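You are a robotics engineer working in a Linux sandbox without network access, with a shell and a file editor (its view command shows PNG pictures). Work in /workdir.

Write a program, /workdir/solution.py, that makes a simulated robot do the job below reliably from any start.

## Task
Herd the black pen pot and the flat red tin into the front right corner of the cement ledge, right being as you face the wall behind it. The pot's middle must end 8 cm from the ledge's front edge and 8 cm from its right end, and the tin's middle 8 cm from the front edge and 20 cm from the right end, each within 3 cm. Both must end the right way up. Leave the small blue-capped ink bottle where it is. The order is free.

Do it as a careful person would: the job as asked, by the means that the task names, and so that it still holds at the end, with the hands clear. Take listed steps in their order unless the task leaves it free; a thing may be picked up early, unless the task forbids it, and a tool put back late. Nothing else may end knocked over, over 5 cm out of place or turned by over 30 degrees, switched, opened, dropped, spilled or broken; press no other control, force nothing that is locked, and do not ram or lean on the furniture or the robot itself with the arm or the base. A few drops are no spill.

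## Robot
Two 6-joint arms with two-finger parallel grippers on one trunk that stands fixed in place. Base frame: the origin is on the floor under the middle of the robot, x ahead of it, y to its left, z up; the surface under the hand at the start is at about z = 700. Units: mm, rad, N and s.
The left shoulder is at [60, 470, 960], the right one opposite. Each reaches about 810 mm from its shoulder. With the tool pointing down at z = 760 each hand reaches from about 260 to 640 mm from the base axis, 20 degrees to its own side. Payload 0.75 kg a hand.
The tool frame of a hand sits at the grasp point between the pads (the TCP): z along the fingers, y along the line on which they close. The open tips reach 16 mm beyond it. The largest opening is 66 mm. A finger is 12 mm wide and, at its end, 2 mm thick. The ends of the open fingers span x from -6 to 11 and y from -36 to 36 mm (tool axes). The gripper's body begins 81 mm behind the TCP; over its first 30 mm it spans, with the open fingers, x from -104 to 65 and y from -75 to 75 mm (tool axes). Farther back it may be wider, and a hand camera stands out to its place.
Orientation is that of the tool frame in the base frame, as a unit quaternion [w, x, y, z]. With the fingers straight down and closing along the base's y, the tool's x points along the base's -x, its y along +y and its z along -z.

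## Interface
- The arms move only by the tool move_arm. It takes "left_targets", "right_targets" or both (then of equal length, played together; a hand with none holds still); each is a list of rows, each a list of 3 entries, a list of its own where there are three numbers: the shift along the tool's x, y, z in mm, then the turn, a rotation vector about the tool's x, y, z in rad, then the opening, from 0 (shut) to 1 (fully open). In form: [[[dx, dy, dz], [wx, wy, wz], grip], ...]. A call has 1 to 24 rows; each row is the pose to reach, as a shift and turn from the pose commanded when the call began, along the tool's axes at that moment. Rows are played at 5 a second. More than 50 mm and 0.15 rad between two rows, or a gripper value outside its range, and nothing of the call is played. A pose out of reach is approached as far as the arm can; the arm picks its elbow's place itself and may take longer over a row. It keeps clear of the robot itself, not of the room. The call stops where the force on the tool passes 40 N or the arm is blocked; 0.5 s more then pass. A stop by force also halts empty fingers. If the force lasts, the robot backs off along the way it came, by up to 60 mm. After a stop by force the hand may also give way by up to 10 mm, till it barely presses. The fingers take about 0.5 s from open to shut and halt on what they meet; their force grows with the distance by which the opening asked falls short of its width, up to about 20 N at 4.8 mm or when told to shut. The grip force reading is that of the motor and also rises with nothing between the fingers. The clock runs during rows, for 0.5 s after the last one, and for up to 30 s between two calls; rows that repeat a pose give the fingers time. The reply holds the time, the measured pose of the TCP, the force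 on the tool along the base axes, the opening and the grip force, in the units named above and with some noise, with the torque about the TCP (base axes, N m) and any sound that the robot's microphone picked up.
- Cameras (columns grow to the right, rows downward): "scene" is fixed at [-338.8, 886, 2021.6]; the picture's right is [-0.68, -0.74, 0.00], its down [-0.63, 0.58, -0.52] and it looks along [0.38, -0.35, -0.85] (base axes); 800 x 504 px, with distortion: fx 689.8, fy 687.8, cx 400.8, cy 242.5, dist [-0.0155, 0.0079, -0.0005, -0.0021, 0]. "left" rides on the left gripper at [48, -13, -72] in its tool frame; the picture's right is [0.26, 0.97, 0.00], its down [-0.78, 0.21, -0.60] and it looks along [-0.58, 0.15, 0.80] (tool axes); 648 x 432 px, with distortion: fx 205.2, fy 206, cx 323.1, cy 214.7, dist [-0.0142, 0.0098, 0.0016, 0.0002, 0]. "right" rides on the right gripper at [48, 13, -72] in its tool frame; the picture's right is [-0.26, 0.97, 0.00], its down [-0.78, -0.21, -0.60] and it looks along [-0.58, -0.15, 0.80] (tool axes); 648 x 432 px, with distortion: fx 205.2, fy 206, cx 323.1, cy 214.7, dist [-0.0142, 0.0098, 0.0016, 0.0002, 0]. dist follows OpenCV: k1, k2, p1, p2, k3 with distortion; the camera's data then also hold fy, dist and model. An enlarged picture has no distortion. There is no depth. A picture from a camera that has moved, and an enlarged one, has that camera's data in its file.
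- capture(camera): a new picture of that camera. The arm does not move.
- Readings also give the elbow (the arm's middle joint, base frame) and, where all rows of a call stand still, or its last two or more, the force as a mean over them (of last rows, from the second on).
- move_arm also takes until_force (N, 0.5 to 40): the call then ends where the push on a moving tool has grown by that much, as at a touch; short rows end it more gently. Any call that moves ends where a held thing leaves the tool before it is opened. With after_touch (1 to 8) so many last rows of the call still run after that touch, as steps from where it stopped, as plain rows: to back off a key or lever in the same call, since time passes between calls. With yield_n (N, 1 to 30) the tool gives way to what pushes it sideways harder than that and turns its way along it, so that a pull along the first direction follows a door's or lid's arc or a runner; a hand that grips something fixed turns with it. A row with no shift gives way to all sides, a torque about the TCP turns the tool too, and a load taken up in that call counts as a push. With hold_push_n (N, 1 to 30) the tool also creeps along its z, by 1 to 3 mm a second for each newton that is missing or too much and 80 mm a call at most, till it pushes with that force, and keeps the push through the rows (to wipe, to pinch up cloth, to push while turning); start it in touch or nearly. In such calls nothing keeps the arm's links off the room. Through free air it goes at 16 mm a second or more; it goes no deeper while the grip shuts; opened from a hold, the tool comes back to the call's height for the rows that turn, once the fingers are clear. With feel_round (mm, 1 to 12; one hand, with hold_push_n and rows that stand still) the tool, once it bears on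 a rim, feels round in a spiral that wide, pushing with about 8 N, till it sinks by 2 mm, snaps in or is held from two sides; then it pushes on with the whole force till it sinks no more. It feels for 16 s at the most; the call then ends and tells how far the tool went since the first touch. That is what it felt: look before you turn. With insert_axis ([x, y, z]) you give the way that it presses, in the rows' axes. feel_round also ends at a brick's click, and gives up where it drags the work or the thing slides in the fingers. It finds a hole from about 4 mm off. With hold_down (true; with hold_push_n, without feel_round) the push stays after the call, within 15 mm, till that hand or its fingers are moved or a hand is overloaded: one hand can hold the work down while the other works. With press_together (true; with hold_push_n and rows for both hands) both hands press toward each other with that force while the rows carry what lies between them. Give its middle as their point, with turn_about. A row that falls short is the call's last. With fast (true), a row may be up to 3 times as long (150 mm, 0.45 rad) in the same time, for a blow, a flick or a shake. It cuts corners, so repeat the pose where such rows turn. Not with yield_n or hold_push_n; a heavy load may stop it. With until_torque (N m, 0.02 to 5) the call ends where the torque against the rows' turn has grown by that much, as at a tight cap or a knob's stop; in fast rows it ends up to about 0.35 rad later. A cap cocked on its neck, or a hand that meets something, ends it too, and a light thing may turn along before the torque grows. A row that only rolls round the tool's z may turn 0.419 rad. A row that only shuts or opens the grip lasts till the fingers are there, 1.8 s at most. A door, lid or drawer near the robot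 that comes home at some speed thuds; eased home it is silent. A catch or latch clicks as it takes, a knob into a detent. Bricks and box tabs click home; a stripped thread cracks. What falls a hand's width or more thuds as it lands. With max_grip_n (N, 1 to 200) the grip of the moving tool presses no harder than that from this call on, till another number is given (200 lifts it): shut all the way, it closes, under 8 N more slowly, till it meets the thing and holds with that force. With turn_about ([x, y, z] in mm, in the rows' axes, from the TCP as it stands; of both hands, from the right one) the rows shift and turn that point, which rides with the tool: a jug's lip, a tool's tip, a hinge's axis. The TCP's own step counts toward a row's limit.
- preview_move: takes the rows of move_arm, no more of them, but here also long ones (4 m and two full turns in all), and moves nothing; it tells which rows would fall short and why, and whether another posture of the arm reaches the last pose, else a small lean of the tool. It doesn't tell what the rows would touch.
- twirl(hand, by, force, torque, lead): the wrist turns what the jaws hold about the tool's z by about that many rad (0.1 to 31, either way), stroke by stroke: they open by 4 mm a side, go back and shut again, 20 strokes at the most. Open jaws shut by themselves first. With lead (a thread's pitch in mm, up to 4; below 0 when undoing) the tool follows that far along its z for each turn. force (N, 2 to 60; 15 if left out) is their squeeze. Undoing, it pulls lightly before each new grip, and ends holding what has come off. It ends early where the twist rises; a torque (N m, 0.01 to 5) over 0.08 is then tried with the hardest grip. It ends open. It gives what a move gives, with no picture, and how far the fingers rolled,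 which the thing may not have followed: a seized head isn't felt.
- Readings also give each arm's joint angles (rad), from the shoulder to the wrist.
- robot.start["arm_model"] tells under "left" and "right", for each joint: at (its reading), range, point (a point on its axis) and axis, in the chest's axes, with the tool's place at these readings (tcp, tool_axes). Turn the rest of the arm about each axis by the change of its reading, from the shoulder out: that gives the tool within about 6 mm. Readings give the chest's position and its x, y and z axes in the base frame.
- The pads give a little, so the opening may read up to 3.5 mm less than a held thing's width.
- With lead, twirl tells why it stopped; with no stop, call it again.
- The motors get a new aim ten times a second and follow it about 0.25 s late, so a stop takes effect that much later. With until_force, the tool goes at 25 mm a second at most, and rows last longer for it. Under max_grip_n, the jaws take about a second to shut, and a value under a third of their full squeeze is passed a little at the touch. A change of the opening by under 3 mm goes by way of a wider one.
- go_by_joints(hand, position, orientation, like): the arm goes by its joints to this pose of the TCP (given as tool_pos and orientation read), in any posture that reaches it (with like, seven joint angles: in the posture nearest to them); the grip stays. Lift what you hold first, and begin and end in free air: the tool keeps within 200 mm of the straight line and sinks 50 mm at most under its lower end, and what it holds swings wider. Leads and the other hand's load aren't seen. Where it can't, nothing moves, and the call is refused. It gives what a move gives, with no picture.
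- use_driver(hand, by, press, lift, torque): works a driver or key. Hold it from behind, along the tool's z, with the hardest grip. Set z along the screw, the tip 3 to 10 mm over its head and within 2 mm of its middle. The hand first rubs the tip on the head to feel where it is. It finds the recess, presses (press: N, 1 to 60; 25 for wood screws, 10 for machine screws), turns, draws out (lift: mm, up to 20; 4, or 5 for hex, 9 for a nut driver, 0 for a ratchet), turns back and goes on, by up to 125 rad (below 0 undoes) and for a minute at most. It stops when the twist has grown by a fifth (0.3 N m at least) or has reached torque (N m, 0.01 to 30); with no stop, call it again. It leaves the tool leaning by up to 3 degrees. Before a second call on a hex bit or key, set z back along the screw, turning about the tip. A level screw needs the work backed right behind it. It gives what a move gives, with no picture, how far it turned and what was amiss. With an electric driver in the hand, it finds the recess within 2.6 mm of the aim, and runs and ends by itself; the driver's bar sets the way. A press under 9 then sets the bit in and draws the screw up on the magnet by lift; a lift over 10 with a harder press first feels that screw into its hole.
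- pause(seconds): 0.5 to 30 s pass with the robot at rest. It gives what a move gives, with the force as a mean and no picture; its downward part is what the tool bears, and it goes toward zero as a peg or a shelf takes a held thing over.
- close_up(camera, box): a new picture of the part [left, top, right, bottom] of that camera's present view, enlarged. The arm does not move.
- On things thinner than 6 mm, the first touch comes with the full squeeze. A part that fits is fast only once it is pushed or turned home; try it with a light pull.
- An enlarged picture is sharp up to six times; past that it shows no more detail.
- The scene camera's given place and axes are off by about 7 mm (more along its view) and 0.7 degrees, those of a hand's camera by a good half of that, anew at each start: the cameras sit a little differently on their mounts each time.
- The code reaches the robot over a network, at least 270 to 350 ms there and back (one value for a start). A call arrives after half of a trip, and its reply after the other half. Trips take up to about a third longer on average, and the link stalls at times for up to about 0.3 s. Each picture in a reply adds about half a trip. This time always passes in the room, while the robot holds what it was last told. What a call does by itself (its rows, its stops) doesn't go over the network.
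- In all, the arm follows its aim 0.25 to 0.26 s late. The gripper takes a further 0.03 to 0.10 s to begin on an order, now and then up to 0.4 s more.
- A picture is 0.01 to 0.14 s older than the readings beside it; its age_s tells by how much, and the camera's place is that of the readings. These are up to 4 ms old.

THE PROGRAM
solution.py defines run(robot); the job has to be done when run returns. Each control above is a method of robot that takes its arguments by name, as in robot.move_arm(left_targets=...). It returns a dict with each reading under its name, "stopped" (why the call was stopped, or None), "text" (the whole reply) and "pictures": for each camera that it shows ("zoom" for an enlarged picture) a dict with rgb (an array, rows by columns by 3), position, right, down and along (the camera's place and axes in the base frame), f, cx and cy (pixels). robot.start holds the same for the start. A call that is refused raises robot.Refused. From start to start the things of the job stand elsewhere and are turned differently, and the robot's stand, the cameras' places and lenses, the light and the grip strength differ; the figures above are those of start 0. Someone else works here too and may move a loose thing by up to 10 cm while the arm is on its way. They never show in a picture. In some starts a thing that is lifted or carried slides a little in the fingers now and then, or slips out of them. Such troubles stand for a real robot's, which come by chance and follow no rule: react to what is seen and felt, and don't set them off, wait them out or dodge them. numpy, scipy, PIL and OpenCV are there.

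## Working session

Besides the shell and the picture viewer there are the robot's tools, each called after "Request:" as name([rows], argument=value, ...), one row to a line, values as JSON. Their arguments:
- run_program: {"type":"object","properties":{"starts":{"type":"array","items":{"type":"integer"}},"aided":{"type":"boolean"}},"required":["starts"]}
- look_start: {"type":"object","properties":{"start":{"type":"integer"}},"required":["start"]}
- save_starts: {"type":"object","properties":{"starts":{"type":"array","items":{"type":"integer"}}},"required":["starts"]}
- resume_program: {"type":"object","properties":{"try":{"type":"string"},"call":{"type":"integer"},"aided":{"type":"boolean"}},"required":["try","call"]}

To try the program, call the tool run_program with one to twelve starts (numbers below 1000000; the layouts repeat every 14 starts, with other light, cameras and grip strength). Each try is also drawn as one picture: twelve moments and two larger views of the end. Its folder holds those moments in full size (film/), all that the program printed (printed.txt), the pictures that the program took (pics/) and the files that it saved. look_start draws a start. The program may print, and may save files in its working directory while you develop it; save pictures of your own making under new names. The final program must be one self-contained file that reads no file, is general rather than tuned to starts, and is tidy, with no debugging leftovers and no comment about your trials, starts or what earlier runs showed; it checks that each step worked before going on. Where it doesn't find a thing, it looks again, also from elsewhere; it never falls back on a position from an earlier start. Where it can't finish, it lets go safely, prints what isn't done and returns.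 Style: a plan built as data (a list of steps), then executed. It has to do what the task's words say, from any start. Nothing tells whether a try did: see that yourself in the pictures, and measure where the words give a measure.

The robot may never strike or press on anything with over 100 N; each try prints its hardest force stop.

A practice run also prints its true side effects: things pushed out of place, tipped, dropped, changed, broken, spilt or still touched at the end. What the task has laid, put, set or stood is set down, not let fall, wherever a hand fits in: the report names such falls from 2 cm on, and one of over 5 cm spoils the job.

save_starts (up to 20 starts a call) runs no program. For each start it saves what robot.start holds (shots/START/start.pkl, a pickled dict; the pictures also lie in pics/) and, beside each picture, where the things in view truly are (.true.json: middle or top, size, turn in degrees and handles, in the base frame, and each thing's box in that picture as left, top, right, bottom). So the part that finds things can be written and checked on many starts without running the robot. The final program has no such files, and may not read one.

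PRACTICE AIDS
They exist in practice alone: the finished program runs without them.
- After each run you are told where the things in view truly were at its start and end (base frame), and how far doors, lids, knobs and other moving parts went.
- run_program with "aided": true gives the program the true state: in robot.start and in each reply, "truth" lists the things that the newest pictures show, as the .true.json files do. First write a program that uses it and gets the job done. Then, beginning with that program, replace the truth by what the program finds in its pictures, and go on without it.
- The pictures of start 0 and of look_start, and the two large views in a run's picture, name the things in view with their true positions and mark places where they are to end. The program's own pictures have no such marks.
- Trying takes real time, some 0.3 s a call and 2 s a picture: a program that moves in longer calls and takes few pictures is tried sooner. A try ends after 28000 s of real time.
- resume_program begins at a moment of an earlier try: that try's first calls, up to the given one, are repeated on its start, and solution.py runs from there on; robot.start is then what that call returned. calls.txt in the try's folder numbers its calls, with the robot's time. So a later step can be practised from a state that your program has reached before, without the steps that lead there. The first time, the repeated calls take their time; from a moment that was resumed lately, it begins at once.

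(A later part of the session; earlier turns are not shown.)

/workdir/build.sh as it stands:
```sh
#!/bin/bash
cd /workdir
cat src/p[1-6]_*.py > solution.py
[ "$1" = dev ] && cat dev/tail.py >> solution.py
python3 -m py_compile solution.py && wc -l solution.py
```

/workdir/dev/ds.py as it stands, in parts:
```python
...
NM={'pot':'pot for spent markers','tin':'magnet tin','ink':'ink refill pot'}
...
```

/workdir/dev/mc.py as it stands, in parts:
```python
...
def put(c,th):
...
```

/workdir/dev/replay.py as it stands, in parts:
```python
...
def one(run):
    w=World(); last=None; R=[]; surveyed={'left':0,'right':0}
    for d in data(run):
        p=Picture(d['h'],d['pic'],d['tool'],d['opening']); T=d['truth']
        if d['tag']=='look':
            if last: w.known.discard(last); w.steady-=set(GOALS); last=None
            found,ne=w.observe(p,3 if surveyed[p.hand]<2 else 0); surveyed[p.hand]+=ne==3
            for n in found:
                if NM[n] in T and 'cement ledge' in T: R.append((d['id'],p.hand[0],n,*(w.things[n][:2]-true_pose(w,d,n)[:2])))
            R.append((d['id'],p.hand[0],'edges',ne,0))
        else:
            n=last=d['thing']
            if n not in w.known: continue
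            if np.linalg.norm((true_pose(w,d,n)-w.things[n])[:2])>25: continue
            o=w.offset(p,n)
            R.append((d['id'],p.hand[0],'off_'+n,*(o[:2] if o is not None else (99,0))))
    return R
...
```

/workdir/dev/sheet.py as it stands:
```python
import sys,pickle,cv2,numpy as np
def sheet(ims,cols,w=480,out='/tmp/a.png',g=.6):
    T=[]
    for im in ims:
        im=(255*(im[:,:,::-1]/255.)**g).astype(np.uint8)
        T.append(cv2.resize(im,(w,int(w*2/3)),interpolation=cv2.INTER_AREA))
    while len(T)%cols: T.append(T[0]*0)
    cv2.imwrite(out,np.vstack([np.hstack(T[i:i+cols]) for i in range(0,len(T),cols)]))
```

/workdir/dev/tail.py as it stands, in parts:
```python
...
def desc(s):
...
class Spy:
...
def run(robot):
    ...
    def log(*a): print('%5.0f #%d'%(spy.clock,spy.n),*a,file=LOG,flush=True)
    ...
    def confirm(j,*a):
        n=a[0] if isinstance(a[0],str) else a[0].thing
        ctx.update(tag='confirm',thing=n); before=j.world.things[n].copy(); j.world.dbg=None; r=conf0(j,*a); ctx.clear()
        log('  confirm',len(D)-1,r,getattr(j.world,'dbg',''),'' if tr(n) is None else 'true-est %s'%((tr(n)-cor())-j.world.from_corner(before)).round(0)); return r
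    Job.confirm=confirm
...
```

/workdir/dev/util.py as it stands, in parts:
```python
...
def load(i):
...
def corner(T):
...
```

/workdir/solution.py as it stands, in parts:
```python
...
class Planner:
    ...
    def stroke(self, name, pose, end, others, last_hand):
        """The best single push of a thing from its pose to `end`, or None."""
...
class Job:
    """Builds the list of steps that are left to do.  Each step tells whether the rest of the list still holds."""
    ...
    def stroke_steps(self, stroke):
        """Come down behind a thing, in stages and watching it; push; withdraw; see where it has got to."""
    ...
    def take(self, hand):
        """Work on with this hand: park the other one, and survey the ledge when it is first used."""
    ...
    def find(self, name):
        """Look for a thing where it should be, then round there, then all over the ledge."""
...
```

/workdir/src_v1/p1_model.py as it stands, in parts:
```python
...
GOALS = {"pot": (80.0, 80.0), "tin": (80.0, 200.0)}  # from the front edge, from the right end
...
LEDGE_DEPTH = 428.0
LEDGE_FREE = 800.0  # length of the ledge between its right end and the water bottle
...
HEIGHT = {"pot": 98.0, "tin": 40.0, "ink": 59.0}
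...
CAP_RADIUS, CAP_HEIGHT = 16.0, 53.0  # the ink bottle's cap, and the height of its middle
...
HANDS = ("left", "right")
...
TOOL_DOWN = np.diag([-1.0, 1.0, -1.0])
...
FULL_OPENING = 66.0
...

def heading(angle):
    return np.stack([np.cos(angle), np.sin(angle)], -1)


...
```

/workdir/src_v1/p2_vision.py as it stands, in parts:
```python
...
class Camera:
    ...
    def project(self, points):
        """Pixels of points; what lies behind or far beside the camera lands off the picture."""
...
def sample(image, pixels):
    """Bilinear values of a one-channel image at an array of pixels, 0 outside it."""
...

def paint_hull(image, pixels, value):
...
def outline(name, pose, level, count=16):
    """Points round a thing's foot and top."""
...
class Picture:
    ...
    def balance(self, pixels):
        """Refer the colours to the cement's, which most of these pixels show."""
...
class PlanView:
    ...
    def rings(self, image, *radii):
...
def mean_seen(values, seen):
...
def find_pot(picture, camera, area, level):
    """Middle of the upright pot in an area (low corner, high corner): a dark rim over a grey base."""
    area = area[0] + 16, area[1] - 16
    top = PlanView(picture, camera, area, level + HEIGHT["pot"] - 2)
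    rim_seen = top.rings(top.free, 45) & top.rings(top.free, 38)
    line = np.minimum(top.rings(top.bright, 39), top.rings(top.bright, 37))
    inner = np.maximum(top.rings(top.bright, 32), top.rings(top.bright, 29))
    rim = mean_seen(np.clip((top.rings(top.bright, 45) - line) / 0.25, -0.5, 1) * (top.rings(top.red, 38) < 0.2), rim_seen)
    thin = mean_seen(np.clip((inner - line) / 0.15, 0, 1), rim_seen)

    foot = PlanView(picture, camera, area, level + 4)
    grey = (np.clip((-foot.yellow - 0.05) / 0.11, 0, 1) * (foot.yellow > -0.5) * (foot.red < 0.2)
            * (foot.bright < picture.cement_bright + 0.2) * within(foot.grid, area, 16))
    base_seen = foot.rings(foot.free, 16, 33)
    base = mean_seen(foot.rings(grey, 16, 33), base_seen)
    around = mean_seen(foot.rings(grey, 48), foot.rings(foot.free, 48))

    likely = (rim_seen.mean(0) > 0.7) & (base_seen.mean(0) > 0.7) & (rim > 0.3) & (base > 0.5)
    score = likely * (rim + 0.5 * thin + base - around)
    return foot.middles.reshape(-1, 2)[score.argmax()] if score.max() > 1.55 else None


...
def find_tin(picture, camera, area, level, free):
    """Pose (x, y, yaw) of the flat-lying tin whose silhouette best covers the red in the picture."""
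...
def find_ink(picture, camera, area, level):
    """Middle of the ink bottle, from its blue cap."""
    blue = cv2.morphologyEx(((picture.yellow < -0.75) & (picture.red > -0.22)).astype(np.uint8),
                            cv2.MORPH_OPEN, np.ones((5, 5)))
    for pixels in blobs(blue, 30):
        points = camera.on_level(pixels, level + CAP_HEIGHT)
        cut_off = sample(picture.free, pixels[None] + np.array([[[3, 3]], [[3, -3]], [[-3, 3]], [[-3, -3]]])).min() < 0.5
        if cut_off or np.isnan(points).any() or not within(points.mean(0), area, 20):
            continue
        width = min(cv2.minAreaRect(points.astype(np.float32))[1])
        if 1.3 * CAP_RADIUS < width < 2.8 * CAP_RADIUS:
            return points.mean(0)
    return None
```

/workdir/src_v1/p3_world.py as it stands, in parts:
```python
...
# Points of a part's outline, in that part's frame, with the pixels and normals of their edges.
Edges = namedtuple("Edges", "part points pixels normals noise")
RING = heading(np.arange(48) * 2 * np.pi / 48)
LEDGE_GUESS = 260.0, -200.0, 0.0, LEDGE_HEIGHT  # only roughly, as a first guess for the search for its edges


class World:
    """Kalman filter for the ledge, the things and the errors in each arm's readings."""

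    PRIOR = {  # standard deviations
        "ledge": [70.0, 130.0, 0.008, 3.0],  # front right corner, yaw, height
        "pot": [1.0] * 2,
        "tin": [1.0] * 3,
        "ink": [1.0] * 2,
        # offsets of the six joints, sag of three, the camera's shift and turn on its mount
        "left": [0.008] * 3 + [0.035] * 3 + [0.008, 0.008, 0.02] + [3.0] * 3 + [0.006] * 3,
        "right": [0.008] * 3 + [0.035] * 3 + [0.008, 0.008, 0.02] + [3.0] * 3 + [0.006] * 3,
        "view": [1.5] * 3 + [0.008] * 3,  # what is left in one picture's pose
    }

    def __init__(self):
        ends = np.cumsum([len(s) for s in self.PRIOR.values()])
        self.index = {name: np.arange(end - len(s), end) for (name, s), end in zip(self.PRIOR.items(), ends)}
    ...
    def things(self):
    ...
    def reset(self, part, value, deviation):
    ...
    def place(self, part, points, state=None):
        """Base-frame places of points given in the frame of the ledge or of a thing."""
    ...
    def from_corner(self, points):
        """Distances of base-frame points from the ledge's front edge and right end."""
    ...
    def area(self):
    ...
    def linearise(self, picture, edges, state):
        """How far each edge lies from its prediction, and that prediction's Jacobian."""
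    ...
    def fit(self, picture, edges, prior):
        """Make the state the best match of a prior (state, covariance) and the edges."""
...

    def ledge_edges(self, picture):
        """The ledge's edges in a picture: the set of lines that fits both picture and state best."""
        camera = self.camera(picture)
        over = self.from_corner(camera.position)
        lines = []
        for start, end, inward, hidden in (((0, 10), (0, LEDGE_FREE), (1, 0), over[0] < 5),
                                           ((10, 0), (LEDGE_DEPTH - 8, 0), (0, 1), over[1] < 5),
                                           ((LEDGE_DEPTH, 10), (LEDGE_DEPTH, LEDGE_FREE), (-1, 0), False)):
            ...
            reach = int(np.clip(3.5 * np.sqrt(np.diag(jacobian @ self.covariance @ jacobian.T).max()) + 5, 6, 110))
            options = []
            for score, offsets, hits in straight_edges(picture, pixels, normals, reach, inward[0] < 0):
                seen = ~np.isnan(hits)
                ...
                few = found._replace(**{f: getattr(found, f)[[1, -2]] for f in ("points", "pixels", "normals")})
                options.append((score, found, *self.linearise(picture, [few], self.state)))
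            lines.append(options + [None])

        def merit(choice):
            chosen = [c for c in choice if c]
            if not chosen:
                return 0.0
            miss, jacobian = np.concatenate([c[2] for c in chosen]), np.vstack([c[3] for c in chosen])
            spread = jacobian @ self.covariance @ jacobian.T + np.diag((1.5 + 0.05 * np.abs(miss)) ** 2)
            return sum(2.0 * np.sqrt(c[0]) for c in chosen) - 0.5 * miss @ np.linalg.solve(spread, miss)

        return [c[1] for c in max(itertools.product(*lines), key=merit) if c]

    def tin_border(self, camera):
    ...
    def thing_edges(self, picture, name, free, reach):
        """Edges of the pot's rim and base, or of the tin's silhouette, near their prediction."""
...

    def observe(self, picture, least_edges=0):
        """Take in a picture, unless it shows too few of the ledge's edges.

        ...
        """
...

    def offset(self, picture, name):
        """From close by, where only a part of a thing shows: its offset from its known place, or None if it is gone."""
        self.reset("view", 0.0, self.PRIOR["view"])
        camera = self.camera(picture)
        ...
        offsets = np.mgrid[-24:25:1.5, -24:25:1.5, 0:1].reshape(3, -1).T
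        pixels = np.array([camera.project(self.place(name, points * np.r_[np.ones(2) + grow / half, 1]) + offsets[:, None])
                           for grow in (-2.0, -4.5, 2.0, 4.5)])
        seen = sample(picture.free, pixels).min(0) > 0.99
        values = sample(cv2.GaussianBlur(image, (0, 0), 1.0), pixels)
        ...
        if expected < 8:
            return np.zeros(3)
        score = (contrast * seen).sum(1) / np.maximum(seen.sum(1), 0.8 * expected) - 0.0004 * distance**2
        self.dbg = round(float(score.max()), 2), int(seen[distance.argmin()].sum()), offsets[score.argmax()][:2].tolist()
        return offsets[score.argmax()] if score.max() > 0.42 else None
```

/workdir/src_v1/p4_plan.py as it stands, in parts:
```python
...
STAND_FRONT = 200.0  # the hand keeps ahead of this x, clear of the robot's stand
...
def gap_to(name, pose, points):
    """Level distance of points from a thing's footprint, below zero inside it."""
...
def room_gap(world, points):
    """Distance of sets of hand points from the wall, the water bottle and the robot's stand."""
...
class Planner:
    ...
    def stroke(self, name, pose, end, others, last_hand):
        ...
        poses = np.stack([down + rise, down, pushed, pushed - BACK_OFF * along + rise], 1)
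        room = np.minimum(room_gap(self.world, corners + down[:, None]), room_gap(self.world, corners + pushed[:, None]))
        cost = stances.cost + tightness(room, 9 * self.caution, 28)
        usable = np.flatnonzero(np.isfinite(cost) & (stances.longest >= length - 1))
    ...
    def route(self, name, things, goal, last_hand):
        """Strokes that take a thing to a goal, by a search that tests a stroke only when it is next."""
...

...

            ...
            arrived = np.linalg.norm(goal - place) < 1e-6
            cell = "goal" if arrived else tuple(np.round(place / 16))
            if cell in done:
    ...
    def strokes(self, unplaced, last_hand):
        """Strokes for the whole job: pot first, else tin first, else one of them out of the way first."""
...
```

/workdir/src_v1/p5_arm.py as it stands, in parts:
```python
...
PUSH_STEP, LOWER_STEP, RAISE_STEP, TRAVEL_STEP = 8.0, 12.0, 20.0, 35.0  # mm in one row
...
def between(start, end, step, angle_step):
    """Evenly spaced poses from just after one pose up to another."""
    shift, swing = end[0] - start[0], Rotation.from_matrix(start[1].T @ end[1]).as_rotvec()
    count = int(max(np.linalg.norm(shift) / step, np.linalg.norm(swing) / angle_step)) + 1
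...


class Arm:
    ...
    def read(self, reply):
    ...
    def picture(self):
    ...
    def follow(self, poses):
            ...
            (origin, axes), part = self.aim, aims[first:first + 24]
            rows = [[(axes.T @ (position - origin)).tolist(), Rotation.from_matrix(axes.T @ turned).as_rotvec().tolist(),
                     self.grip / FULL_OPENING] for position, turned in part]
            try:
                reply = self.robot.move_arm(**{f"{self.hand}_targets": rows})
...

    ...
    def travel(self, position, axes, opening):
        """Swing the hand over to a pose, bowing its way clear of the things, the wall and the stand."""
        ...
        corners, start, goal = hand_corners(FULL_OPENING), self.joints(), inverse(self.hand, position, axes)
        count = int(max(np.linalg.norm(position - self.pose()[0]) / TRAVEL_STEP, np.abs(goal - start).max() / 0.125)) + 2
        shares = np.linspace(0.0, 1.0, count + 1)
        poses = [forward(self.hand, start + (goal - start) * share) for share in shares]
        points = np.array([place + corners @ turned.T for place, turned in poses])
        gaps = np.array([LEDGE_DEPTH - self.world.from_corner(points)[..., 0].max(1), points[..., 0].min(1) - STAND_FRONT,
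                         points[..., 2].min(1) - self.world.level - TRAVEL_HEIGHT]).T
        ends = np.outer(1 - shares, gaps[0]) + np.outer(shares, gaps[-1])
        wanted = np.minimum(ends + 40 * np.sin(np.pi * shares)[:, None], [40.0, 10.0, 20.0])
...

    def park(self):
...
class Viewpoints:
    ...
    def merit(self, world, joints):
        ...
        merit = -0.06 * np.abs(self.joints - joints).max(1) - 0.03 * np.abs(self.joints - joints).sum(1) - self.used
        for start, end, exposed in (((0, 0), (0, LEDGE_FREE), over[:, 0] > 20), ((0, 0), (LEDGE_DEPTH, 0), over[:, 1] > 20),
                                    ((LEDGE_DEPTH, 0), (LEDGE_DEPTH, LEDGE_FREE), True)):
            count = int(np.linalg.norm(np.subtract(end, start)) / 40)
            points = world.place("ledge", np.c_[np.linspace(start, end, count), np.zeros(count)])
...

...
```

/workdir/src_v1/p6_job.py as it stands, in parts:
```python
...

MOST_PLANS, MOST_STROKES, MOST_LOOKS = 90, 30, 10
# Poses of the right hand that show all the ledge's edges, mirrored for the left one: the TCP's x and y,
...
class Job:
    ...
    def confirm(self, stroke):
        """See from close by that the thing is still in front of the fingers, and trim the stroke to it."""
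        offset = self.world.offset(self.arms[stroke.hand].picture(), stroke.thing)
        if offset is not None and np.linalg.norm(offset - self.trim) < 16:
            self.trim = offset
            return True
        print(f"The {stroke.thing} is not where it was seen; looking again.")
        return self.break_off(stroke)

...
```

```bash
cd /workdir && python3 - <<'E'
import re
s=open('src/p3_world.py').read()
s=s.replace('''Edges = namedtuple("Edges", "part points pixels normals noise")
''','''Edges = namedtuple("Edges", "part points pixels normals noise")
# Edges that may be what they seem: what it is worth to match them, and how they differ from their prediction.
Match = namedtuple("Match", "worth edges miss jacobian")
''')
s=s.replace('''    def ledge_edges(self, picture):
        """The ledge's edges in a picture: the set of lines that fits both picture and state best."""''','''    def ledge_matches(self, picture):
        """For each of the ledge's edges in view, the lines in the picture that it might be."""''')
s=s.replace("            options = []\n","            matches = []\n")
s=s.replace('''                options.append((score, found, *self.linearise(picture, [few], self.state)))
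            lines.append(options + [None])

        def merit(choice):
            chosen = [c for c in choice if c]
            if not chosen:
                return 0.0
            miss, jacobian = np.concatenate([c[2] for c in chosen]), np.vstack([c[3] for c in chosen])
            spread = jacobian @ self.covariance @ jacobian.T + np.diag((1.5 + 0.05 * np.abs(miss)) ** 2)
            return sum(2.0 * np.sqrt(c[0]) for c in chosen) - 0.5 * miss @ np.linalg.solve(spread, miss)

        return [c[1] for c in max(itertools.product(*lines), key=merit) if c]
''','''                matches.append(Match(2.0 * np.sqrt(score), found, *self.linearise(picture, [few], self.state)))
            lines.append(matches)
        return lines

    def choose(self, groups):
        """The edges of those matches, at most one of each group, that agree best with each other and the state."""
        def merit(chosen):
            if not chosen:
                return 0.0
            miss, jacobian = np.concatenate([m.miss for m in chosen]), np.vstack([m.jacobian for m in chosen])
            spread = jacobian @ self.covariance @ jacobian.T + np.diag((1.5 + 0.05 * np.abs(miss)) ** 2)
            return sum(m.worth for m in chosen) - 0.5 * miss @ np.linalg.solve(spread, miss)

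        choices = ([m for m in choice if m] for choice in itertools.product(*(group + [None] for group in groups)))
        return [m.edges for m in max(choices, key=merit)]
''')
a=s.index("    def observe(self"); b=s.index("    def offset(self")
s=s[:a]+'''    def spot(self, picture):
        """Rough poses of the things that a picture shows, and the masks in which their outlines are free."""
        camera, free = self.camera(picture), {"pot": picture.free, "tin": picture.free.copy()}
        poses = {"pot": find_pot(picture, camera, self.area(), self.level),
                 "ink": find_ink(picture, camera, self.area(), self.level)}
        pot = self.things.get("pot") if poses["pot"] is None else poses["pot"]
        if pot is not None:
            paint_hull(free["tin"], camera.project(outline("pot", pot, self.level)), 0.0)
        poses["tin"] = find_tin(picture, camera, self.area(), self.level, free["tin"])
        return {name: pose for name, pose in poses.items() if pose is not None}, free

    def observe(self, picture, least_edges=0):
        """Take in a picture, unless it shows too few of the ledge's edges.

        Returns the names of the things found and the count of the ledge's edges.
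        """
        self.reset("view", 0.0, self.PRIOR["view"])
        inner = np.mgrid[60:LEDGE_DEPTH - 60:15, 90:LEDGE_FREE - 200:15, 0:1].reshape(3, -1).T
        if not picture.balance(self.camera(picture).project(self.place("ledge", inner))):
            return set(), 0
        for part in self.known | {picture.hand}:
            k = self.index[part]
            self.covariance[k, k] += np.square(DRIFT[part in HANDS] * np.array(self.PRIOR[part]))
        before = self.state, self.covariance
        lines = self.ledge_matches(picture)
        self.fit(picture, self.choose(lines), before)
        poses, free = self.spot(picture)
        camera, marks = self.camera(picture), {}
        for name, pose in poses.items():
            pixels = np.tile(camera.project([*pose[:2], self.level + CAP_HEIGHT]), (2, 1))
            marks[name] = Edges(name, np.tile([0, 0, CAP_HEIGHT], (2, 1)), pixels, np.eye(2), 1.5 if name == "ink" else 4.0)

        # Things that have not moved are landmarks and help to tell the true edges; the others are measured afresh.
        self.state, self.covariance = before
        chosen = self.choose(lines + [[Match(LANDMARK_WORTH, mark, *self.linearise(picture, [mark], self.state))]
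                                      for name, mark in marks.items() if name in self.known & self.steady])
        self.fit(picture, chosen, before)
        edges = self.choose(self.ledge_matches(picture))
        if len(edges) < least_edges:
            self.state, self.covariance = before
            return set(), len(edges)
        state, self.state, self.covariance = self.state, *before
        for name in marks.keys() - {e.part for e in chosen}:
            self.reset(name, poses[name], [40.0, 40.0, 0.3][:len(poses[name])])
            state[self.index[name]] = poses[name]
        prior, self.state = (self.state, self.covariance), state
        self.fit(picture, edges + list(marks.values()), prior)
        for reach in (5, 3) if poses.keys() & GOALS.keys() else ():
            borders = [e for name in GOALS if name in poses for e in self.thing_edges(picture, name, free[name], reach)]
            self.fit(picture, edges + list(marks.values()) + borders, prior)
        self.steady.update(poses)
        self.known.update(poses)
        return set(poses), len(edges)

'''+s[b:]
s=s.replace('''RING = heading''','''LANDMARK_WORTH = 7.0
DRIFT = [0.0, 0.0]
RING = heading''',1)
s=s.replace('''"tin": [1.0] * 3,''','''"tin": [1.0, 1.0, 0.02],''')
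open('src/p3_world.py','w').write(s)
E
time python3 dev/replay.py '01[3-6]_*'; python3 dev/replay.py '01[3-6]_*' 'DRIFT=[0.7,0.0]'; python3 dev/replay.py '01[3-6]_*' 'DRIFT=[0.7,0.08]'
```

```text
pot 193 rms 2.44 [2.  3.6 6. ] [('14:4l', 7), ('14:3l', 6), ('24:0r', 6), ('29:0r', 5), ('16:6l', 5)]
tin 220 rms 2.71 [2.1 4.  6.3] [('22:8l', 10), ('32:1r', 6), ('18:1r', 6), ('22:9l', 6), ('22:16l', 6)]
ink 182 rms 2.20 [1.5 3.5 6.1] [('20:1r', 8), ('28:7l', 6), ('22:1r', 6), ('28:9l', 6), ('28:12l', 5)]
off_pot 104 rms 3.28 [2.1 4.7 6.7] [('17:12r', 9), ('22:2r', 7), ('30:4r', 6), ('30:3r', 6), ('17:11r', 6)]
off_tin 148 rms 4.38 [ 3.4  6.2 12.1] [('15:7l', 14), ('15:8l', 12), ('14:14l', 12), ('28:17l', 11), ('28:18l', 10)]
edges [  0   3  18 293]
pot 193 rms 2.44 [2.  3.7 6. ] [('14:4l', 7), ('14:3l', 6), ('24:0r', 6), ('29:0r', 5), ('16:6l', 5)]
tin 218 rms 2.75 [2.2 4.  6.3] [('22:8l', 10), ('32:1r', 6), ('18:1r', 6), ('22:9l', 6), ('22:16l', 6)]
ink 180 rms 2.20 [1.4 3.6 6.3] [('20:1r', 8), ('28:7l', 6), ('22:1r', 6), ('28:9l', 6), ('28:12l', 5)]
off_pot 104 rms 3.23 [2.1 4.7 6.7] [('17:12r', 8), ('22:2r', 7), ('30:4r', 6), ('30:3r', 6), ('17:11r', 6)]
off_tin 148 rms 4.42 [ 3.4  6.5 11.1] [('15:7l', 13), ('28:17l', 11), ('14:14l', 11), ('15:8l', 10), ('28:18l', 10)]
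edges [  0   3  20 291]
pot 193 rms 2.47 [2.  3.7 6.1] [('14:4l', 7), ('14:3l', 7), ('24:0r', 6), ('16:6l', 5), ('29:0r', 5)]
tin 220 rms 2.73 [2.2 4.  6.4] [('22:8l', 10), ('18:1r', 7), ('32:1r', 6), ('22:9l', 6), ('22:16l', 6)]
ink 182 rms 2.20 [1.4 3.5 6.1] [('20:1r', 8), ('28:7l', 6), ('22:1r', 6), ('28:9l', 6), ('28:12l', 5)]
off_pot 104 rms 3.24 [2.1 4.7 6.7] [('17:12r', 8), ('22:2r', 7), ('30:3r', 7), ('30:4r', 6), ('17:11r', 6)]
off_tin 148 rms 4.37 [ 3.4  6.4 11.6] [('14:14l', 12), ('15:7l', 12), ('15:8l', 11), ('28:17l', 11), ('14:15l', 10)]
edges [  0   4  17 293]
real	1m3.559s
user	1m56.817s
sys	0m4.201s
```

```bash
cd /workdir && python3 - <<'E'
s=open('src/p3_world.py').read()
s=s.replace('''LANDMARK_WORTH = 7.0
DRIFT = [0.0, 0.0]
''','''LANDMARK_WORTH = 7.0
DRIFT = 0.08  # share of its first uncertainty that a part regains with each picture, so that mistakes fade
''')
s=s.replace("DRIFT[part in HANDS] *","DRIFT *")
s=s.replace('''        "pot": [1.0] * 2,
        "tin": [1.0, 1.0, 0.02],
        "ink": [1.0] * 2,
''','''        "pot": [10.0, 10.0],
        "tin": [10.0, 10.0, 0.2],
        "ink": [10.0, 10.0],
''')
s=s.replace('''            self.reset(name, poses[name], [40.0, 40.0, 0.3][:len(poses[name])])
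''','''            self.reset(name, poses[name], 3 * np.array(self.PRIOR[name]))
''')
s=s.replace('''    def offset(self, picture, name):
        """From close by, where only a part of a thing shows: its offset from its known place, or None if it is gone."""
''','''    def offset(self, picture, name, likely):
        """A thing's offset from its known place, seen from so close by that only a part of it shows.

        Returns None if the thing is gone, and the likely offset if the fingers hide its place.
        """
''')
s=s.replace("            return np.zeros(3)\n        score","            return likely\n        score")
s=''.join(l for l in s.splitlines(True) if 'self.dbg' not in l)
open('src/p3_world.py','w').write(s)

s=open('src/p6_job.py').read()
s=s.replace('''        offset = self.world.offset(self.arms[stroke.hand].picture(), stroke.thing)
        if offset is not None and np.linalg.norm(offset - self.trim) < 16:
            self.trim = offset
            return True
        print(''','''        offset = self.world.offset(self.arms[stroke.hand].picture(), stroke.thing, self.trim)
        if offset is not None and np.linalg.norm(offset - self.trim) < 16 + 4 * self.doubts:
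            self.trim = offset
            return True
        if self.doubts >= MOST_DOUBTS:  # the whole views have found it there each time
            return True
        print(''')
s=s.replace("MOST_PLANS, MOST_STROKES, MOST_LOOKS = 90, 30, 10","MOST_PLANS, MOST_STROKES, MOST_LOOKS, MOST_DOUBTS = 90, 30, 10, 4")
open('src/p6_job.py','w').write(s)
E
sed -i 's/w.offset(p,n)/w.offset(p,n,np.zeros(3))/' dev/replay.py
sed -i "s/j.world.dbg=None; r=conf0/r=conf0/; s/getattr(j.world,'dbg','')/j.trim[:2]/" dev/tail.py
./build.sh && awk 'length>120{print FILENAME":"FNR": "length}' src/*.py; python3 -m pyflakes solution.py 2>&1 | head; python3 dev/replay.py '01[3-6]_*'
```

```text
1350 solution.py
src/p2_vision.py:183: 123
src/p2_vision.py:254: 121
src/p3_world.py:223: 124
src/p3_world.py:260: 123
src/p4_plan.py:198: 121
src/p5_arm.py:73: 121
src/p5_arm.py:104: 121
src/p5_arm.py:108: 122
src/p5_arm.py:159: 124
python3.13: No module named pyflakes
pot 193 rms 2.46 [2.  3.7 6.1] [('14:4l', 7), ('14:3l', 7), ('24:0r', 6), ('29:0r', 5), ('16:6l', 5)]
tin 219 rms 2.77 [2.2 4.  6.5] [('22:8l', 11), ('18:1r', 7), ('22:9l', 6), ('32:1r', 6), ('22:16l', 6)]
ink 181 rms 2.21 [1.4 3.5 6.2] [('20:1r', 8), ('28:7l', 6), ('22:1r', 6), ('28:9l', 6), ('28:12l', 5)]
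off_pot 104 rms 3.26 [2.1 5.2 6.7] [('17:12r', 8), ('22:2r', 7), ('30:3r', 7), ('17:11r', 6), ('17:3r', 6)]
off_tin 148 rms 4.37 [ 3.4  6.5 11.6] [('15:7l', 13), ('14:14l', 12), ('28:17l', 11), ('14:15l', 10), ('28:18l', 10)]
edges [  0   4  18 292]
```

```bash
cd /workdir && python3 - <<'E'
def rep(f,*pairs):
    s=open(f).read()
    for a,b in pairs:
        assert a in s,a
        s=s.replace(a,b)
    open(f,'w').write(s)
rep('src/p2_vision.py',
('''    rim = mean_seen(np.clip((top.rings(top.bright, 45) - line) / 0.25, -0.5, 1) * (top.rings(top.red, 38) < 0.2), rim_seen)
''','''    dark = np.clip((top.rings(top.bright, 45) - line) / 0.25, -0.5, 1) * (top.rings(top.red, 38) < 0.2)
    rim = mean_seen(dark, rim_seen)
'''),
('''        cut_off = sample(picture.free, pixels[None] + np.array([[[3, 3]], [[3, -3]], [[-3, 3]], [[-3, -3]]])).min() < 0.5
''','''        cut_off = sample(picture.free, pixels[:, None] + [[3, 3], [3, -3], [-3, 3], [-3, -3]]).min() < 0.5
'''))
rep('src/p3_world.py',
('''            marks[name] = Edges(name, np.tile([0, 0, CAP_HEIGHT], (2, 1)), pixels, np.eye(2), 1.5 if name == "ink" else 4.0)
''','''            noise = 1.5 if name == "ink" else 4.0
            marks[name] = Edges(name, np.tile([0, 0, CAP_HEIGHT], (2, 1)), pixels, np.eye(2), noise)
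'''),
('''        pixels = np.array([camera.project(self.place(name, points * np.r_[np.ones(2) + grow / half, 1]) + offsets[:, None])
                           for grow in (-2.0, -4.5, 2.0, 4.5)])
''','''        borders = [points * np.r_[np.ones(2) + grow / half, 1] for grow in (-2.0, -4.5, 2.0, 4.5)]
        pixels = np.array([camera.project(self.place(name, border) + offsets[:, None]) for border in borders])
'''))
rep('src/p4_plan.py',
('''        room = np.minimum(room_gap(self.world, corners + down[:, None]), room_gap(self.world, corners + pushed[:, None]))
''','''        room = np.minimum(*(room_gap(self.world, corners + place[:, None]) for place in (down, pushed)))
'''))
rep('src/p5_arm.py',
('''            rows = [[(axes.T @ (position - origin)).tolist(), Rotation.from_matrix(axes.T @ turned).as_rotvec().tolist(),
                     self.grip / FULL_OPENING] for position, turned in part]
''','''            rows = [[(axes.T @ (position - origin)).tolist(), rotation_between(axes, turned).tolist(),
                     self.grip / FULL_OPENING] for position, turned in part]
'''),
('Rotation.from_matrix(start[1].T @ end[1]).as_rotvec()','rotation_between(start[1], end[1])'),
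('''        count = int(max(np.linalg.norm(position - self.pose()[0]) / TRAVEL_STEP, np.abs(goal - start).max() / 0.125)) + 2
        shares = np.linspace(0.0, 1.0, count + 1)
''','''        rows = max(np.linalg.norm(position - self.pose()[0]) / TRAVEL_STEP, np.abs(goal - start).max() / 0.125)
        shares = np.linspace(0.0, 1.0, int(rows) + 3)
'''),
('''        gaps = np.array([LEDGE_DEPTH - self.world.from_corner(points)[..., 0].max(1), points[..., 0].min(1) - STAND_FRONT,
                         points''','''        gaps = np.array([LEDGE_DEPTH - self.world.from_corner(points)[..., 0].max(1),
                         points[..., 0].min(1) - STAND_FRONT,
                         points'''),
('''        for start, end, exposed in (((0, 0), (0, LEDGE_FREE), over[:, 0] > 20), ((0, 0), (LEDGE_DEPTH, 0), over[:, 1] > 20),
''','''        for start, end, exposed in (((0, 0), (0, LEDGE_FREE), over[:, 0] > 20),
                                    ((0, 0), (LEDGE_DEPTH, 0), over[:, 1] > 20),
'''))
rep('src/p1_model.py',('''def heading(angle):''','''def rotation_between(axes, turned):
    """Rotation vector, in the first axes, that leads to the second ones."""
    return Rotation.from_matrix(axes.T @ turned).as_rotvec()


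def heading(angle):'''))
E
cat > dev/stress.py <<'E'

# stress test: first push the things to awkward places, then do the job afresh
_job=_run
def _run(spy):
    rng=np.random.default_rng(int(abs(spy.start['left_contact_force'][0])*1000+abs(spy.start['right_tool_pos'][0])*10))
    job=Job(spy); job.take('right')
    for n in HEIGHT: job.find(n)
    w=job.world; th=w.things; best=None
    n='pot' if rng.random()<STRESS_POT else 'tin'
    for _ in range(60):
        p=th[n].copy(); p[:2]+=heading(rng.uniform(0,6.283))*rng.uniform(40,105); l=w.from_corner(p)
        pts=outline(n,p,700)
        if n=='tin': pts=np.linspace(pts[:4],np.roll(pts[:4],1,0),10).reshape(-1,3)
        g=[428-w.from_corner(pts)[:,0].max(),l.min()-45]+[gap_to(o,th[o],pts).min()-(6 if o=='ink' else 0) for o in th if o!=n]
        if min(g)<STRESS_GAP: continue
        if best is None or min(g)<best[0]:
            job.planner.caution=1.0
            if job.planner.route(n,th,p[:2],'right'): best=min(g),p[:2],np.round(g)
    print('stress',n,best and (w.from_corner(best[1]).round(),best[2]))
    if best:
        for _ in range(4):
            if np.linalg.norm(w.things[n][:2]-best[1])<9: break
            job.planner.caution=1.0
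            S=job.planner.route(n,w.things,best[1],job.hand)
            if not S: break
            for step in [x for s in S for x in job.stroke_steps(s) if x.action!=job.measure]:
                if step.action==job.take: job.take(*step.arguments); continue
                if not step.action(*step.arguments): break
            job.find(n)
    print('now',{k:w.from_corner(v).round().tolist() for k,v in w.things.items()},spy.clock)
    job.arms['left'].park(); job.arms['right'].travel(np.array([286.,-45,956]),TOOL_DOWN,66.)
    spy.start={**spy.last,'pictures':spy.start['pictures']}
    _job(spy)
STRESS_POT,STRESS_GAP=0.7,9
E
./build.sh dev && cat dev/stress.py >> solution.py && awk 'length>120{print FILENAME":"FNR": "length}' src/*.py
```

```text
1429 solution.py
```

Request:
run_program(starts=[56,57,58,59,60,61,62], aided=true)

```text
start 56: the program ran to its end; ended at 225 s after 100 calls; force stops 0; side effects: none; picture: runs/017_start56/film.png
truly, at the start (base frame, mm): pot for spent markers middle [357.0, 99.0, 749.0], turned 174.0 degrees; cement ledge top [444.0, 420.0, 700.0], turned -90.0 degrees; magnet tin middle [326.0, 326.0, 717.0], turned 79.0 degrees; magnet tin lid middle [326.0, 327.0, 740.0], turned to -0.0 degrees (shut 0.0, open 105.0); refill pot cap middle [530.0, 403.0, 752.0], turned -90.0 degrees; ink refill pot middle [530.0, 403.0, 728.0], turned -90.0 degrees
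truly, at the end (base frame, mm): pot for spent markers middle [310.0, -69.0, 749.0], turned 178.0 degrees; cement ledge top [444.0, 420.0, 700.0], turned -90.0 degrees; magnet tin middle [308.0, 54.0, 717.0], turned 97.0 degrees; magnet tin lid middle [308.0, 56.0, 740.0], turned to -0.0 degrees (shut 0.0, open 105.0); refill pot cap middle [530.0, 403.0, 752.0], turned -90.0 degrees; ink refill pot middle [530.0, 403.0, 728.0], turned -90.0 degrees
truly, parts that move: magnet tin lid turns from 0 (shut) to 105 (open) degrees: -0 at the start, -0 to -0 on the way, -0 at the end
stress tin (array([ 58., 454.]), array([313.,  13., 122., 174.]))
now {'pot': [127.0, 249.0], 'tin': [53.0, 462.0], 'ink': [301.0, 557.0]} 69.0
Done: the pot is 77 mm from the front edge and 79 mm from the right end.
Done: the tin is 75 mm from the front edge and 202 mm from the right end.
clock 224.3 calls 100

start 57: the program ran to its end; ended at 178 s after 78 calls; force stops 0; side effects: none; picture: runs/017_start57/film.png
truly, at the start (base frame, mm): pot for spent markers middle [380.0, -94.0, 749.0], turned -115.0 degrees; cement ledge top [444.0, 319.0, 700.0], turned -90.0 degrees; magnet tin middle [410.0, 151.0, 717.0], turned 115.0 degrees; magnet tin lid middle [410.0, 152.0, 740.0], turned to -0.0 degrees (shut 0.0, open 105.0); refill pot cap middle [568.0, 170.0, 752.0], turned -90.0 degrees; ink refill pot middle [568.0, 170.0, 728.0], turned -90.0 degrees
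truly, at the end (base frame, mm): pot for spent markers middle [315.0, -174.0, 749.0], turned -99.0 degrees; cement ledge top [444.0, 319.0, 700.0], turned -90.0 degrees; magnet tin middle [304.0, -44.0, 717.0], turned 76.0 degrees; magnet tin lid middle [304.0, -43.0, 740.0], turned to -0.0 degrees (shut 0.0, open 105.0); water cooler bottle middle [490.0, 700.0, 942.0], turned -90.0 degrees; refill pot cap middle [568.0, 170.0, 752.0], turned -90.0 degrees
truly, parts that move: magnet tin lid turns from 0 (shut) to 105 (open) degrees: -0 at the start, -0 to -0 on the way, -0 at the end
stress pot (array([117.,  57.]), array([271.,  12., 252., 361.]))
now {'pot': [121.0, 58.0], 'tin': [178.0, 407.0], 'ink': [340.0, 422.0]} 68.4
Done: the pot is 85 mm from the front edge and 73 mm from the right end.
Done: the tin is 72 mm from the front edge and 206 mm from the right end.
clock 177.1 calls 78

start 58: the program ran to its end; ended at 191 s after 89 calls; force stops 0; side effects: none; picture: runs/017_start58/film.png
truly, at the start (base frame, mm): pot for spent markers middle [516.0, -58.0, 749.0], turned -45.0 degrees; cement ledge top [444.0, 369.0, 700.0], turned -90.0 degrees; magnet tin middle [421.0, 102.0, 717.0], turned 55.0 degrees; magnet tin lid middle [422.0, 103.0, 740.0], turned to -0.0 degrees (shut 0.0, open 105.0); refill pot cap middle [530.0, 189.0, 752.0], turned -90.0 degrees; ink refill pot middle [530.0, 189.0, 728.0], turned -90.0 degrees
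truly, at the end (base frame, mm): pot for spent markers middle [318.0, -115.0, 749.0], turned -31.0 degrees; cement ledge top [444.0, 369.0, 700.0], turned -90.0 degrees; magnet tin middle [309.0, -1.0, 717.0], turned 47.0 degrees; magnet tin lid middle [310.0, 0.0, 740.0], turned to -0.0 degrees (shut 0.0, open 105.0); refill pot cap middle [530.0, 189.0, 752.0], turned -90.0 degrees; ink refill pot middle [530.0, 189.0, 728.0], turned -90.0 degrees; water cooler bottle middle [490.0, 750.0, 942.0], turned -90.0 degrees
truly, parts that move: magnet tin lid turns from 0 (shut) to 105 (open) degrees: -0 at the start, -0 to -0 on the way, -0 at the end
stress pot (array([310.,  57.]), array([ 78.,  12., 169., 265.]))
now {'pot': [316.0, 65.0], 'tin': [190.0, 304.0], 'ink': [300.0, 391.0]} 37.7
Done: the pot is 88 mm from the front edge and 82 mm from the right end.
Done: the tin is 78 mm from the front edge and 198 mm from the right end.
clock 190.3 calls 89

start 59: the program ran to its end; ended at 67 s after 25 calls; force stops 0; side effects: none; picture: runs/017_start59/film.png
truly, at the start (base frame, mm): pot for spent markers middle [594.0, -80.0, 749.0], turned -65.0 degrees; cement ledge top [444.0, 419.0, 700.0], turned -90.0 degrees; magnet tin middle [424.0, 87.0, 717.0], turned -57.0 degrees; magnet tin lid middle [425.0, 86.0, 740.0], turned to -0.0 degrees (shut 0.0, open 105.0); refill pot cap middle [530.0, 171.0, 752.0], turned -90.0 degrees; ink refill pot middle [530.0, 171.0, 728.0], turned -90.0 degrees
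truly, at the end (base frame, mm): pot for spent markers middle [610.0, 9.0, 749.0], turned -68.0 degrees; cement ledge top [444.0, 419.0, 700.0], turned -90.0 degrees; magnet tin middle [424.0, 87.0, 717.0], turned -57.0 degrees; magnet tin lid middle [425.0, 86.0, 740.0], turned to -0.0 degrees (shut 0.0, open 105.0); refill pot cap middle [530.0, 171.0, 752.0], turned -90.0 degrees; ink refill pot middle [530.0, 171.0, 728.0], turned -90.0 degrees; water cooler bottle middle [490.0, 800.0, 942.0], turned -90.0 degrees
truly, parts that move: magnet tin lid turns from 0 (shut) to 105 (open) degrees: -0 at the start, -0 to -0 on the way, -0 at the end
stress pot (array([378., 157.]), array([ 10., 112., 106., 115.]))
now {'pot': [382.0, 160.0], 'tin': [193.0, 237.0], 'ink': [302.0, 322.0]} 43.8
Not done: the pot is 382 mm from the front edge and 159 mm from the right end.
Not done: the tin is 193 mm from the front edge and 239 mm from the right end.
clock 66.3 calls 25

start 60: the program ran to its end; ended at 173 s after 81 calls; force stops 0; side effects: none; picture: runs/017_start60/film.png
truly, at the start (base frame, mm): pot for spent markers middle [449.0, -60.0, 749.0], turned 87.0 degrees; cement ledge top [494.0, 419.0, 700.0], turned -90.0 degrees; magnet tin middle [427.0, 224.0, 717.0], turned 79.0 degrees; magnet tin lid middle [427.0, 225.0, 740.0], turned to -0.0 degrees (shut 0.0, open 105.0); refill pot cap middle [525.0, 270.0, 752.0], turned -90.0 degrees; ink refill pot middle [525.0, 270.0, 728.0], turned -90.0 degrees
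truly, at the end (base frame, mm): pot for spent markers middle [369.0, -72.0, 749.0], turned 86.0 degrees; cement ledge top [494.0, 419.0, 700.0], turned -90.0 degrees; magnet tin middle [355.0, 59.0, 717.0], turned 88.0 degrees; magnet tin lid middle [355.0, 61.0, 740.0], turned to -0.0 degrees (shut 0.0, open 105.0); refill pot cap middle [525.0, 270.0, 752.0], turned -90.0 degrees; ink refill pot middle [525.0, 270.0, 728.0], turned -90.0 degrees
truly, parts that move: magnet tin lid turns from 0 (shut) to 105 (open) degrees: -0 at the start, -0 to -0 on the way, -0 at the end
stress pot (array([219.,  60.]), array([169.,  15., 237., 299.]))
now {'pot': [217.0, 60.0], 'tin': [148.0, 379.0], 'ink': [248.0, 424.0]} 48.5
Done: the pot is 90 mm from the front edge and 77 mm from the right end.
Done: the tin is 75 mm from the front edge and 210 mm from the right end.
clock 172.7 calls 81

start 61: the program ran to its end; ended at 257 s after 109 calls; force stops 0; side effects: none; picture: runs/017_start61/film.png
truly, at the start (base frame, mm): pot for spent markers middle [577.0, 146.0, 749.0], turned 2.0 degrees; cement ledge top [444.0, 419.0, 700.0], turned -90.0 degrees; magnet tin middle [425.0, 198.0, 717.0], turned 49.0 degrees; refill pot cap middle [584.0, 270.0, 752.0], turned -90.0 degrees; magnet tin lid middle [426.0, 199.0, 740.0], turned to -0.0 degrees (shut 0.0, open 105.0); ink refill pot middle [584.0, 270.0, 728.0], turned -90.0 degrees
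truly, at the end (base frame, mm): pot for spent markers middle [317.0, -68.0, 749.0], turned 8.0 degrees; cement ledge top [444.0, 419.0, 700.0], turned -90.0 degrees; magnet tin middle [309.0, 52.0, 717.0], turned 32.0 degrees; magnet tin lid middle [310.0, 53.0, 740.0], turned to -0.0 degrees (shut 0.0, open 105.0); refill pot cap middle [584.0, 270.0, 752.0], turned -90.0 degrees; ink refill pot middle [584.0, 270.0, 728.0], turned -90.0 degrees; water cooler bottle middle [490.0, 800.0, 942.0], turned -90.0 degrees
truly, parts that move: magnet tin lid turns from 0 (shut) to 105 (open) degrees: -0 at the start, -0 to -0 on the way, -0 at the end
stress tin (array([232., 278.]), array([134., 187.,  19., 127.]))
now {'pot': [349.0, 296.0], 'tin': [234.0, 279.0], 'ink': [355.0, 421.0]} 59.2
Done: the pot is 88 mm from the front edge and 81 mm from the right end.
Done: the tin is 79 mm from the front edge and 203 mm from the right end.
clock 256.4 calls 109

start 62: the program ran to its end; ended at 220 s after 103 calls; force stops 0; side effects: none; picture: runs/017_start62/film.png
truly, at the start (base frame, mm): pot for spent markers middle [545.0, 183.0, 749.0], turned 172.0 degrees; cement ledge top [494.0, 370.0, 700.0], turned -90.0 degrees; magnet tin middle [371.0, 209.0, 717.0], turned -101.0 degrees; magnet tin lid middle [371.0, 208.0, 740.0], turned to -0.0 degrees (shut 0.0, open 105.0); refill pot cap middle [580.0, 293.0, 752.0], turned -90.0 degrees; ink refill pot middle [580.0, 293.0, 728.0], turned -90.0 degrees
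truly, at the end (base frame, mm): pot for spent markers middle [363.0, -119.0, 749.0], turned 168.0 degrees; cement ledge top [494.0, 370.0, 700.0], turned -90.0 degrees; magnet tin middle [358.0, 4.0, 717.0], turned -97.0 degrees; magnet tin lid middle [357.0, 3.0, 740.0], turned to -0.0 degrees (shut 0.0, open 105.0); refill pot cap middle [580.0, 293.0, 752.0], turned -90.0 degrees; ink refill pot middle [580.0, 293.0, 728.0], turned -90.0 degrees; water cooler bottle middle [540.0, 750.0, 942.0], turned -90.0 degrees
truly, parts that move: magnet tin lid turns from 0 (shut) to 105 (open) degrees: -0 at the start, -0 to -0 on the way, -0 at the end
stress pot (array([290., 417.]), array([ 98., 245., 104.,  10.]))
The pot is not where it was seen; looking again.
now {'pot': [221.0, 466.0], 'tin': [92.0, 411.0], 'ink': [301.0, 492.0]} 41.3
Done: the pot is 84 mm from the front edge and 81 mm from the right end.
Done: the tin is 78 mm from the front edge and 206 mm from the right end.
clock 219.1 calls 103
```

```bash
cd /workdir && cat > dev/moves.py <<'E'
exec(open('/workdir/dev/ds.py').read())
from util import load
for i in range(14):
    s,T=load(i); c=corner(T); print(i,c,{n:(np.array(T[NM[n]]['centre'][:2])-c).round().tolist() for n in NM})
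for r in sorted(glob.glob('/workdir/runs/'+sys.argv[1])):
    try: L=open(r+'/log.txt').read().splitlines()
    except: continue
    for l in L:
        m=re.search(r'confirm (\d+) False.*true-est \[(.*)\]',l)
        if m:
            D=pickle.load(open(r+'/D.pkl','rb')); d=D[int(m[1])]; T=d['truth']; c=corner(T); n=d['thing']
            th={k:np.array(T[NM[k]]['centre'][:2]) for k in NM}; th['tin']=np.r_[th['tin'],np.radians(T[NM['tin']]['yaw'])]
            pts=outline(n,th[n],700,64); v=np.array(m[2].split(),float)
            print(r[-12:],int(r.split('start')[1])%14,m[1],n,'by',v,round(np.hypot(*v)),'now',(th[n][:2]-c).round(),'gaps wall %.0f'%(428-pts[:,0].max()+c[0]),{o:round(gap_to(o,th[o],pts).min()) for o in th if o!=n})
E
python3 dev/moves.py '01[3-9]_*'
```

```text
0 [ 230.  -150.5] {'pot': [127.0, 250.0], 'tin': [96.0, 476.0], 'ink': [300.0, 554.0]}
1 [ 230.  -250.5] {'pot': [150.0, 156.0], 'tin': [180.0, 402.0], 'ink': [338.0, 420.0]}
2 [ 230.  -200.5] {'pot': [286.0, 142.0], 'tin': [191.0, 302.0], 'ink': [300.0, 390.0]}
3 [ 230.  -150.5] {'pot': [364.0, 70.0], 'tin': [194.0, 238.0], 'ink': [300.0, 322.0]}
4 [ 280.  -150.5] {'pot': [169.0, 90.0], 'tin': [147.0, 374.0], 'ink': [245.0, 420.0]}
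5 [ 230.  -149.5] {'pot': [347.0, 296.0], 'tin': [195.0, 348.0], 'ink': [354.0, 420.0]}
6 [ 280.  -199.5] {'pot': [265.0, 382.0], 'tin': [91.0, 408.0], 'ink': [300.0, 492.0]}
7 [ 230.  -150.5] {'pot': [286.0, 398.0], 'tin': [166.0, 520.0], 'ink': [300.0, 584.0]}
8 [ 230.  -200.5] {'pot': [247.0, 112.0], 'tin': [255.0, 396.0], 'ink': [378.0, 420.0]}
9 [ 230.  -199.5] {'pot': [137.0, 160.0], 'tin': [53.0, 346.0], 'ink': [193.0, 420.0]}
10 [ 230.  -250.5] {'pot': [189.0, 198.0], 'tin': [147.0, 460.0], 'ink': [300.0, 514.0]}
11 [ 230.  -200.5] {'pot': [166.0, 74.0], 'tin': [87.0, 354.0], 'ink': [187.0, 420.0]}
12 [ 280.  -250.5] {'pot': [320.0, 398.0], 'tin': [95.0, 452.0], 'ink': [300.0, 532.0]}
13 [ 280.  -249.5] {'pot': [191.0, 54.0], 'tin': [185.0, 208.0], 'ink': [300.0, 264.0]}
/015_start14 0 7 pot by [16. 63.] 65 now [143. 312.] gaps wall 245 {'tin': 80, 'ink': 226}
/015_start26 12 6 pot by [-82.  54.] 98 now [240. 450.] gaps wall 148 {'tin': 47, 'ink': 40}
/015_start28 0 8 pot by [90. 12.] 91 now [219. 262.] gaps wall 169 {'tin': 146, 'ink': 239}
/017_start62 6 6 pot by [-44.  86.] 97 now [221. 466.] gaps wall 167 {'tin': 40, 'ink': 21}
```

```bash
cd /workdir && tail -8 runs/017_start59/log.txt | cut -c1-200; cat > dev/t1.py <<'E'
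import sys; sys.argv=['x']
__name__='m'; exec(open('/workdir/dev/mc.py').read())
c=np.array([230,-150.5])
for x in (376,380,382,385,388):
    th={'pot':c+[x,160],'tin':np.r_[c+[193,238],np.radians(-57)],'ink':c+[302,322]}; put(c,th)
    P.caution=.3
    for d in (90,97.5,105,240,247.5,255,262.5,270):
        s=P.stroke('pot',th['pot'],th['pot']+40*heading(np.radians(d)),{k:th[k] for k in ('tin','ink')},'right')
        if s: print(x,desc(s))
    t=time.time(); S=P.strokes(['pot','tin'],'right'); print('==',x,round(time.time()-t),[desc(s) for s in S[:3]])
E
python3 dev/t1.py
```

```text
   33 #12 PUSH pot r d81 L91 o46 a30 s-20 tw-11 h58 c68 to [378. 157.]
   38 #13    -> True track [ 1. -2. -2.] F [-21. -16.   6.]
   44 #17 look 4 r 3 ledge [ 8. -2.] -0.1 699  pot [382. 160.]e[2. 0.] tin [193. 237.]e[-1. -0.]-1
   54 #21 look 5 r 3 ledge [11.  0.] 0.1 699  pot [380. 157.]e[-0. -3.]
   58 #23 look 6 r 3 ledge [13.  1.] 0.1 699  ink [301. 322.]e[1. 1.] tin [194. 238.]e[-0.  1.]-0
   58 #23 plan 3.4s ['pot', 'tin'] None
   66 #25 look 7 r 3 ledge [10.  1.] 0.0 699  pot [382. 159.]e[ 2. -1.] tin [193. 239.]e[-1.  2.]2
   66 #25 plan 5.7s ['pot', 'tin'] None
376 pot r d90 L40 o46 a30 s-30 tw-4 h63 c74
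376 pot l d262 L40 o46 a30 s30 tw4 h63 c159
376 pot l d270 L40 o46 a30 s30 tw-16 h53 c140
== 376 3 ['pot l d270 L40 o46 a30 s30 tw-16 h53 c150', 'pot r d105 L40 o0 a30 s-40 tw-90 h42 c208', 'pot r d90 L40 o46 a45 s-30 tw3 h63 c75']
380 pot l d262 L40 o46 a30 s30 tw4 h63 c168
380 pot l d270 L40 o46 a30 s30 tw4 h63 c141
== 380 2 ['pot l d270 L40 o46 a30 s30 tw4 h63 c145', 'pot r d105 L40 o0 a30 s-40 tw-90 h42 c217', 'pot l d270 L40 o46 a30 s30 tw-16 h53 c133']
382 pot l d262 L40 o46 a30 s30 tw4 h63 c173
382 pot l d270 L40 o46 a30 s30 tw4 h63 c144
== 382 5 []
385 pot l d262 L40 o46 a30 s30 tw4 h63 c180
385 pot l d270 L40 o46 a30 s30 tw4 h63 c149
== 385 8 []
388 pot l d262 L40 o46 a30 s30 tw4 h63 c188
388 pot l d270 L40 o46 a30 s30 tw4 h63 c156
== 388 11 []
```

```bash
cd /workdir && python3 - <<'E'
s=open('src/p4_plan.py').read()
s=s.replace('''tuple(np.round(place / 16))''','''tuple(np.round(place / [16 * self.caution, 16]))''')
open('src/p4_plan.py','w').write(s)
E
python3 dev/t1.py | grep ==
```

```text
== 376 3 ['pot l d270 L40 o46 a30 s30 tw-16 h53 c150', 'pot r d105 L40 o0 a30 s-40 tw-90 h42 c208', 'pot r d90 L40 o46 a45 s-30 tw3 h63 c75']
== 380 2 ['pot l d270 L40 o46 a30 s30 tw4 h63 c145', 'pot r d105 L40 o0 a30 s-40 tw-90 h42 c217', 'pot l d270 L40 o46 a30 s30 tw-16 h53 c133']
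== 382 20 ['pot l d262 L40 o46 a30 s30 tw4 h63 c178', 'pot r d97 L80 o46 a30 s-30 tw-4 h63 c160', 'pot l d255 L125 o46 a30 s30 tw4 h63 c208']
== 385 28 []
== 388 24 []
```

```bash
cd /workdir && sed -i 's/l.min()-45\]/l.min()-25]/; s/if min(g)<STRESS_GAP: continue/if min(g)<STRESS_GAP or l.min()<55: continue/; s/STRESS_POT,STRESS_GAP=0.7,9/STRESS_POT,STRESS_GAP=0.85,13/; s/range(60)/range(150)/' dev/stress.py && ./build.sh dev && cat dev/stress.py >> solution.py
```

```text
1429 solution.py
```

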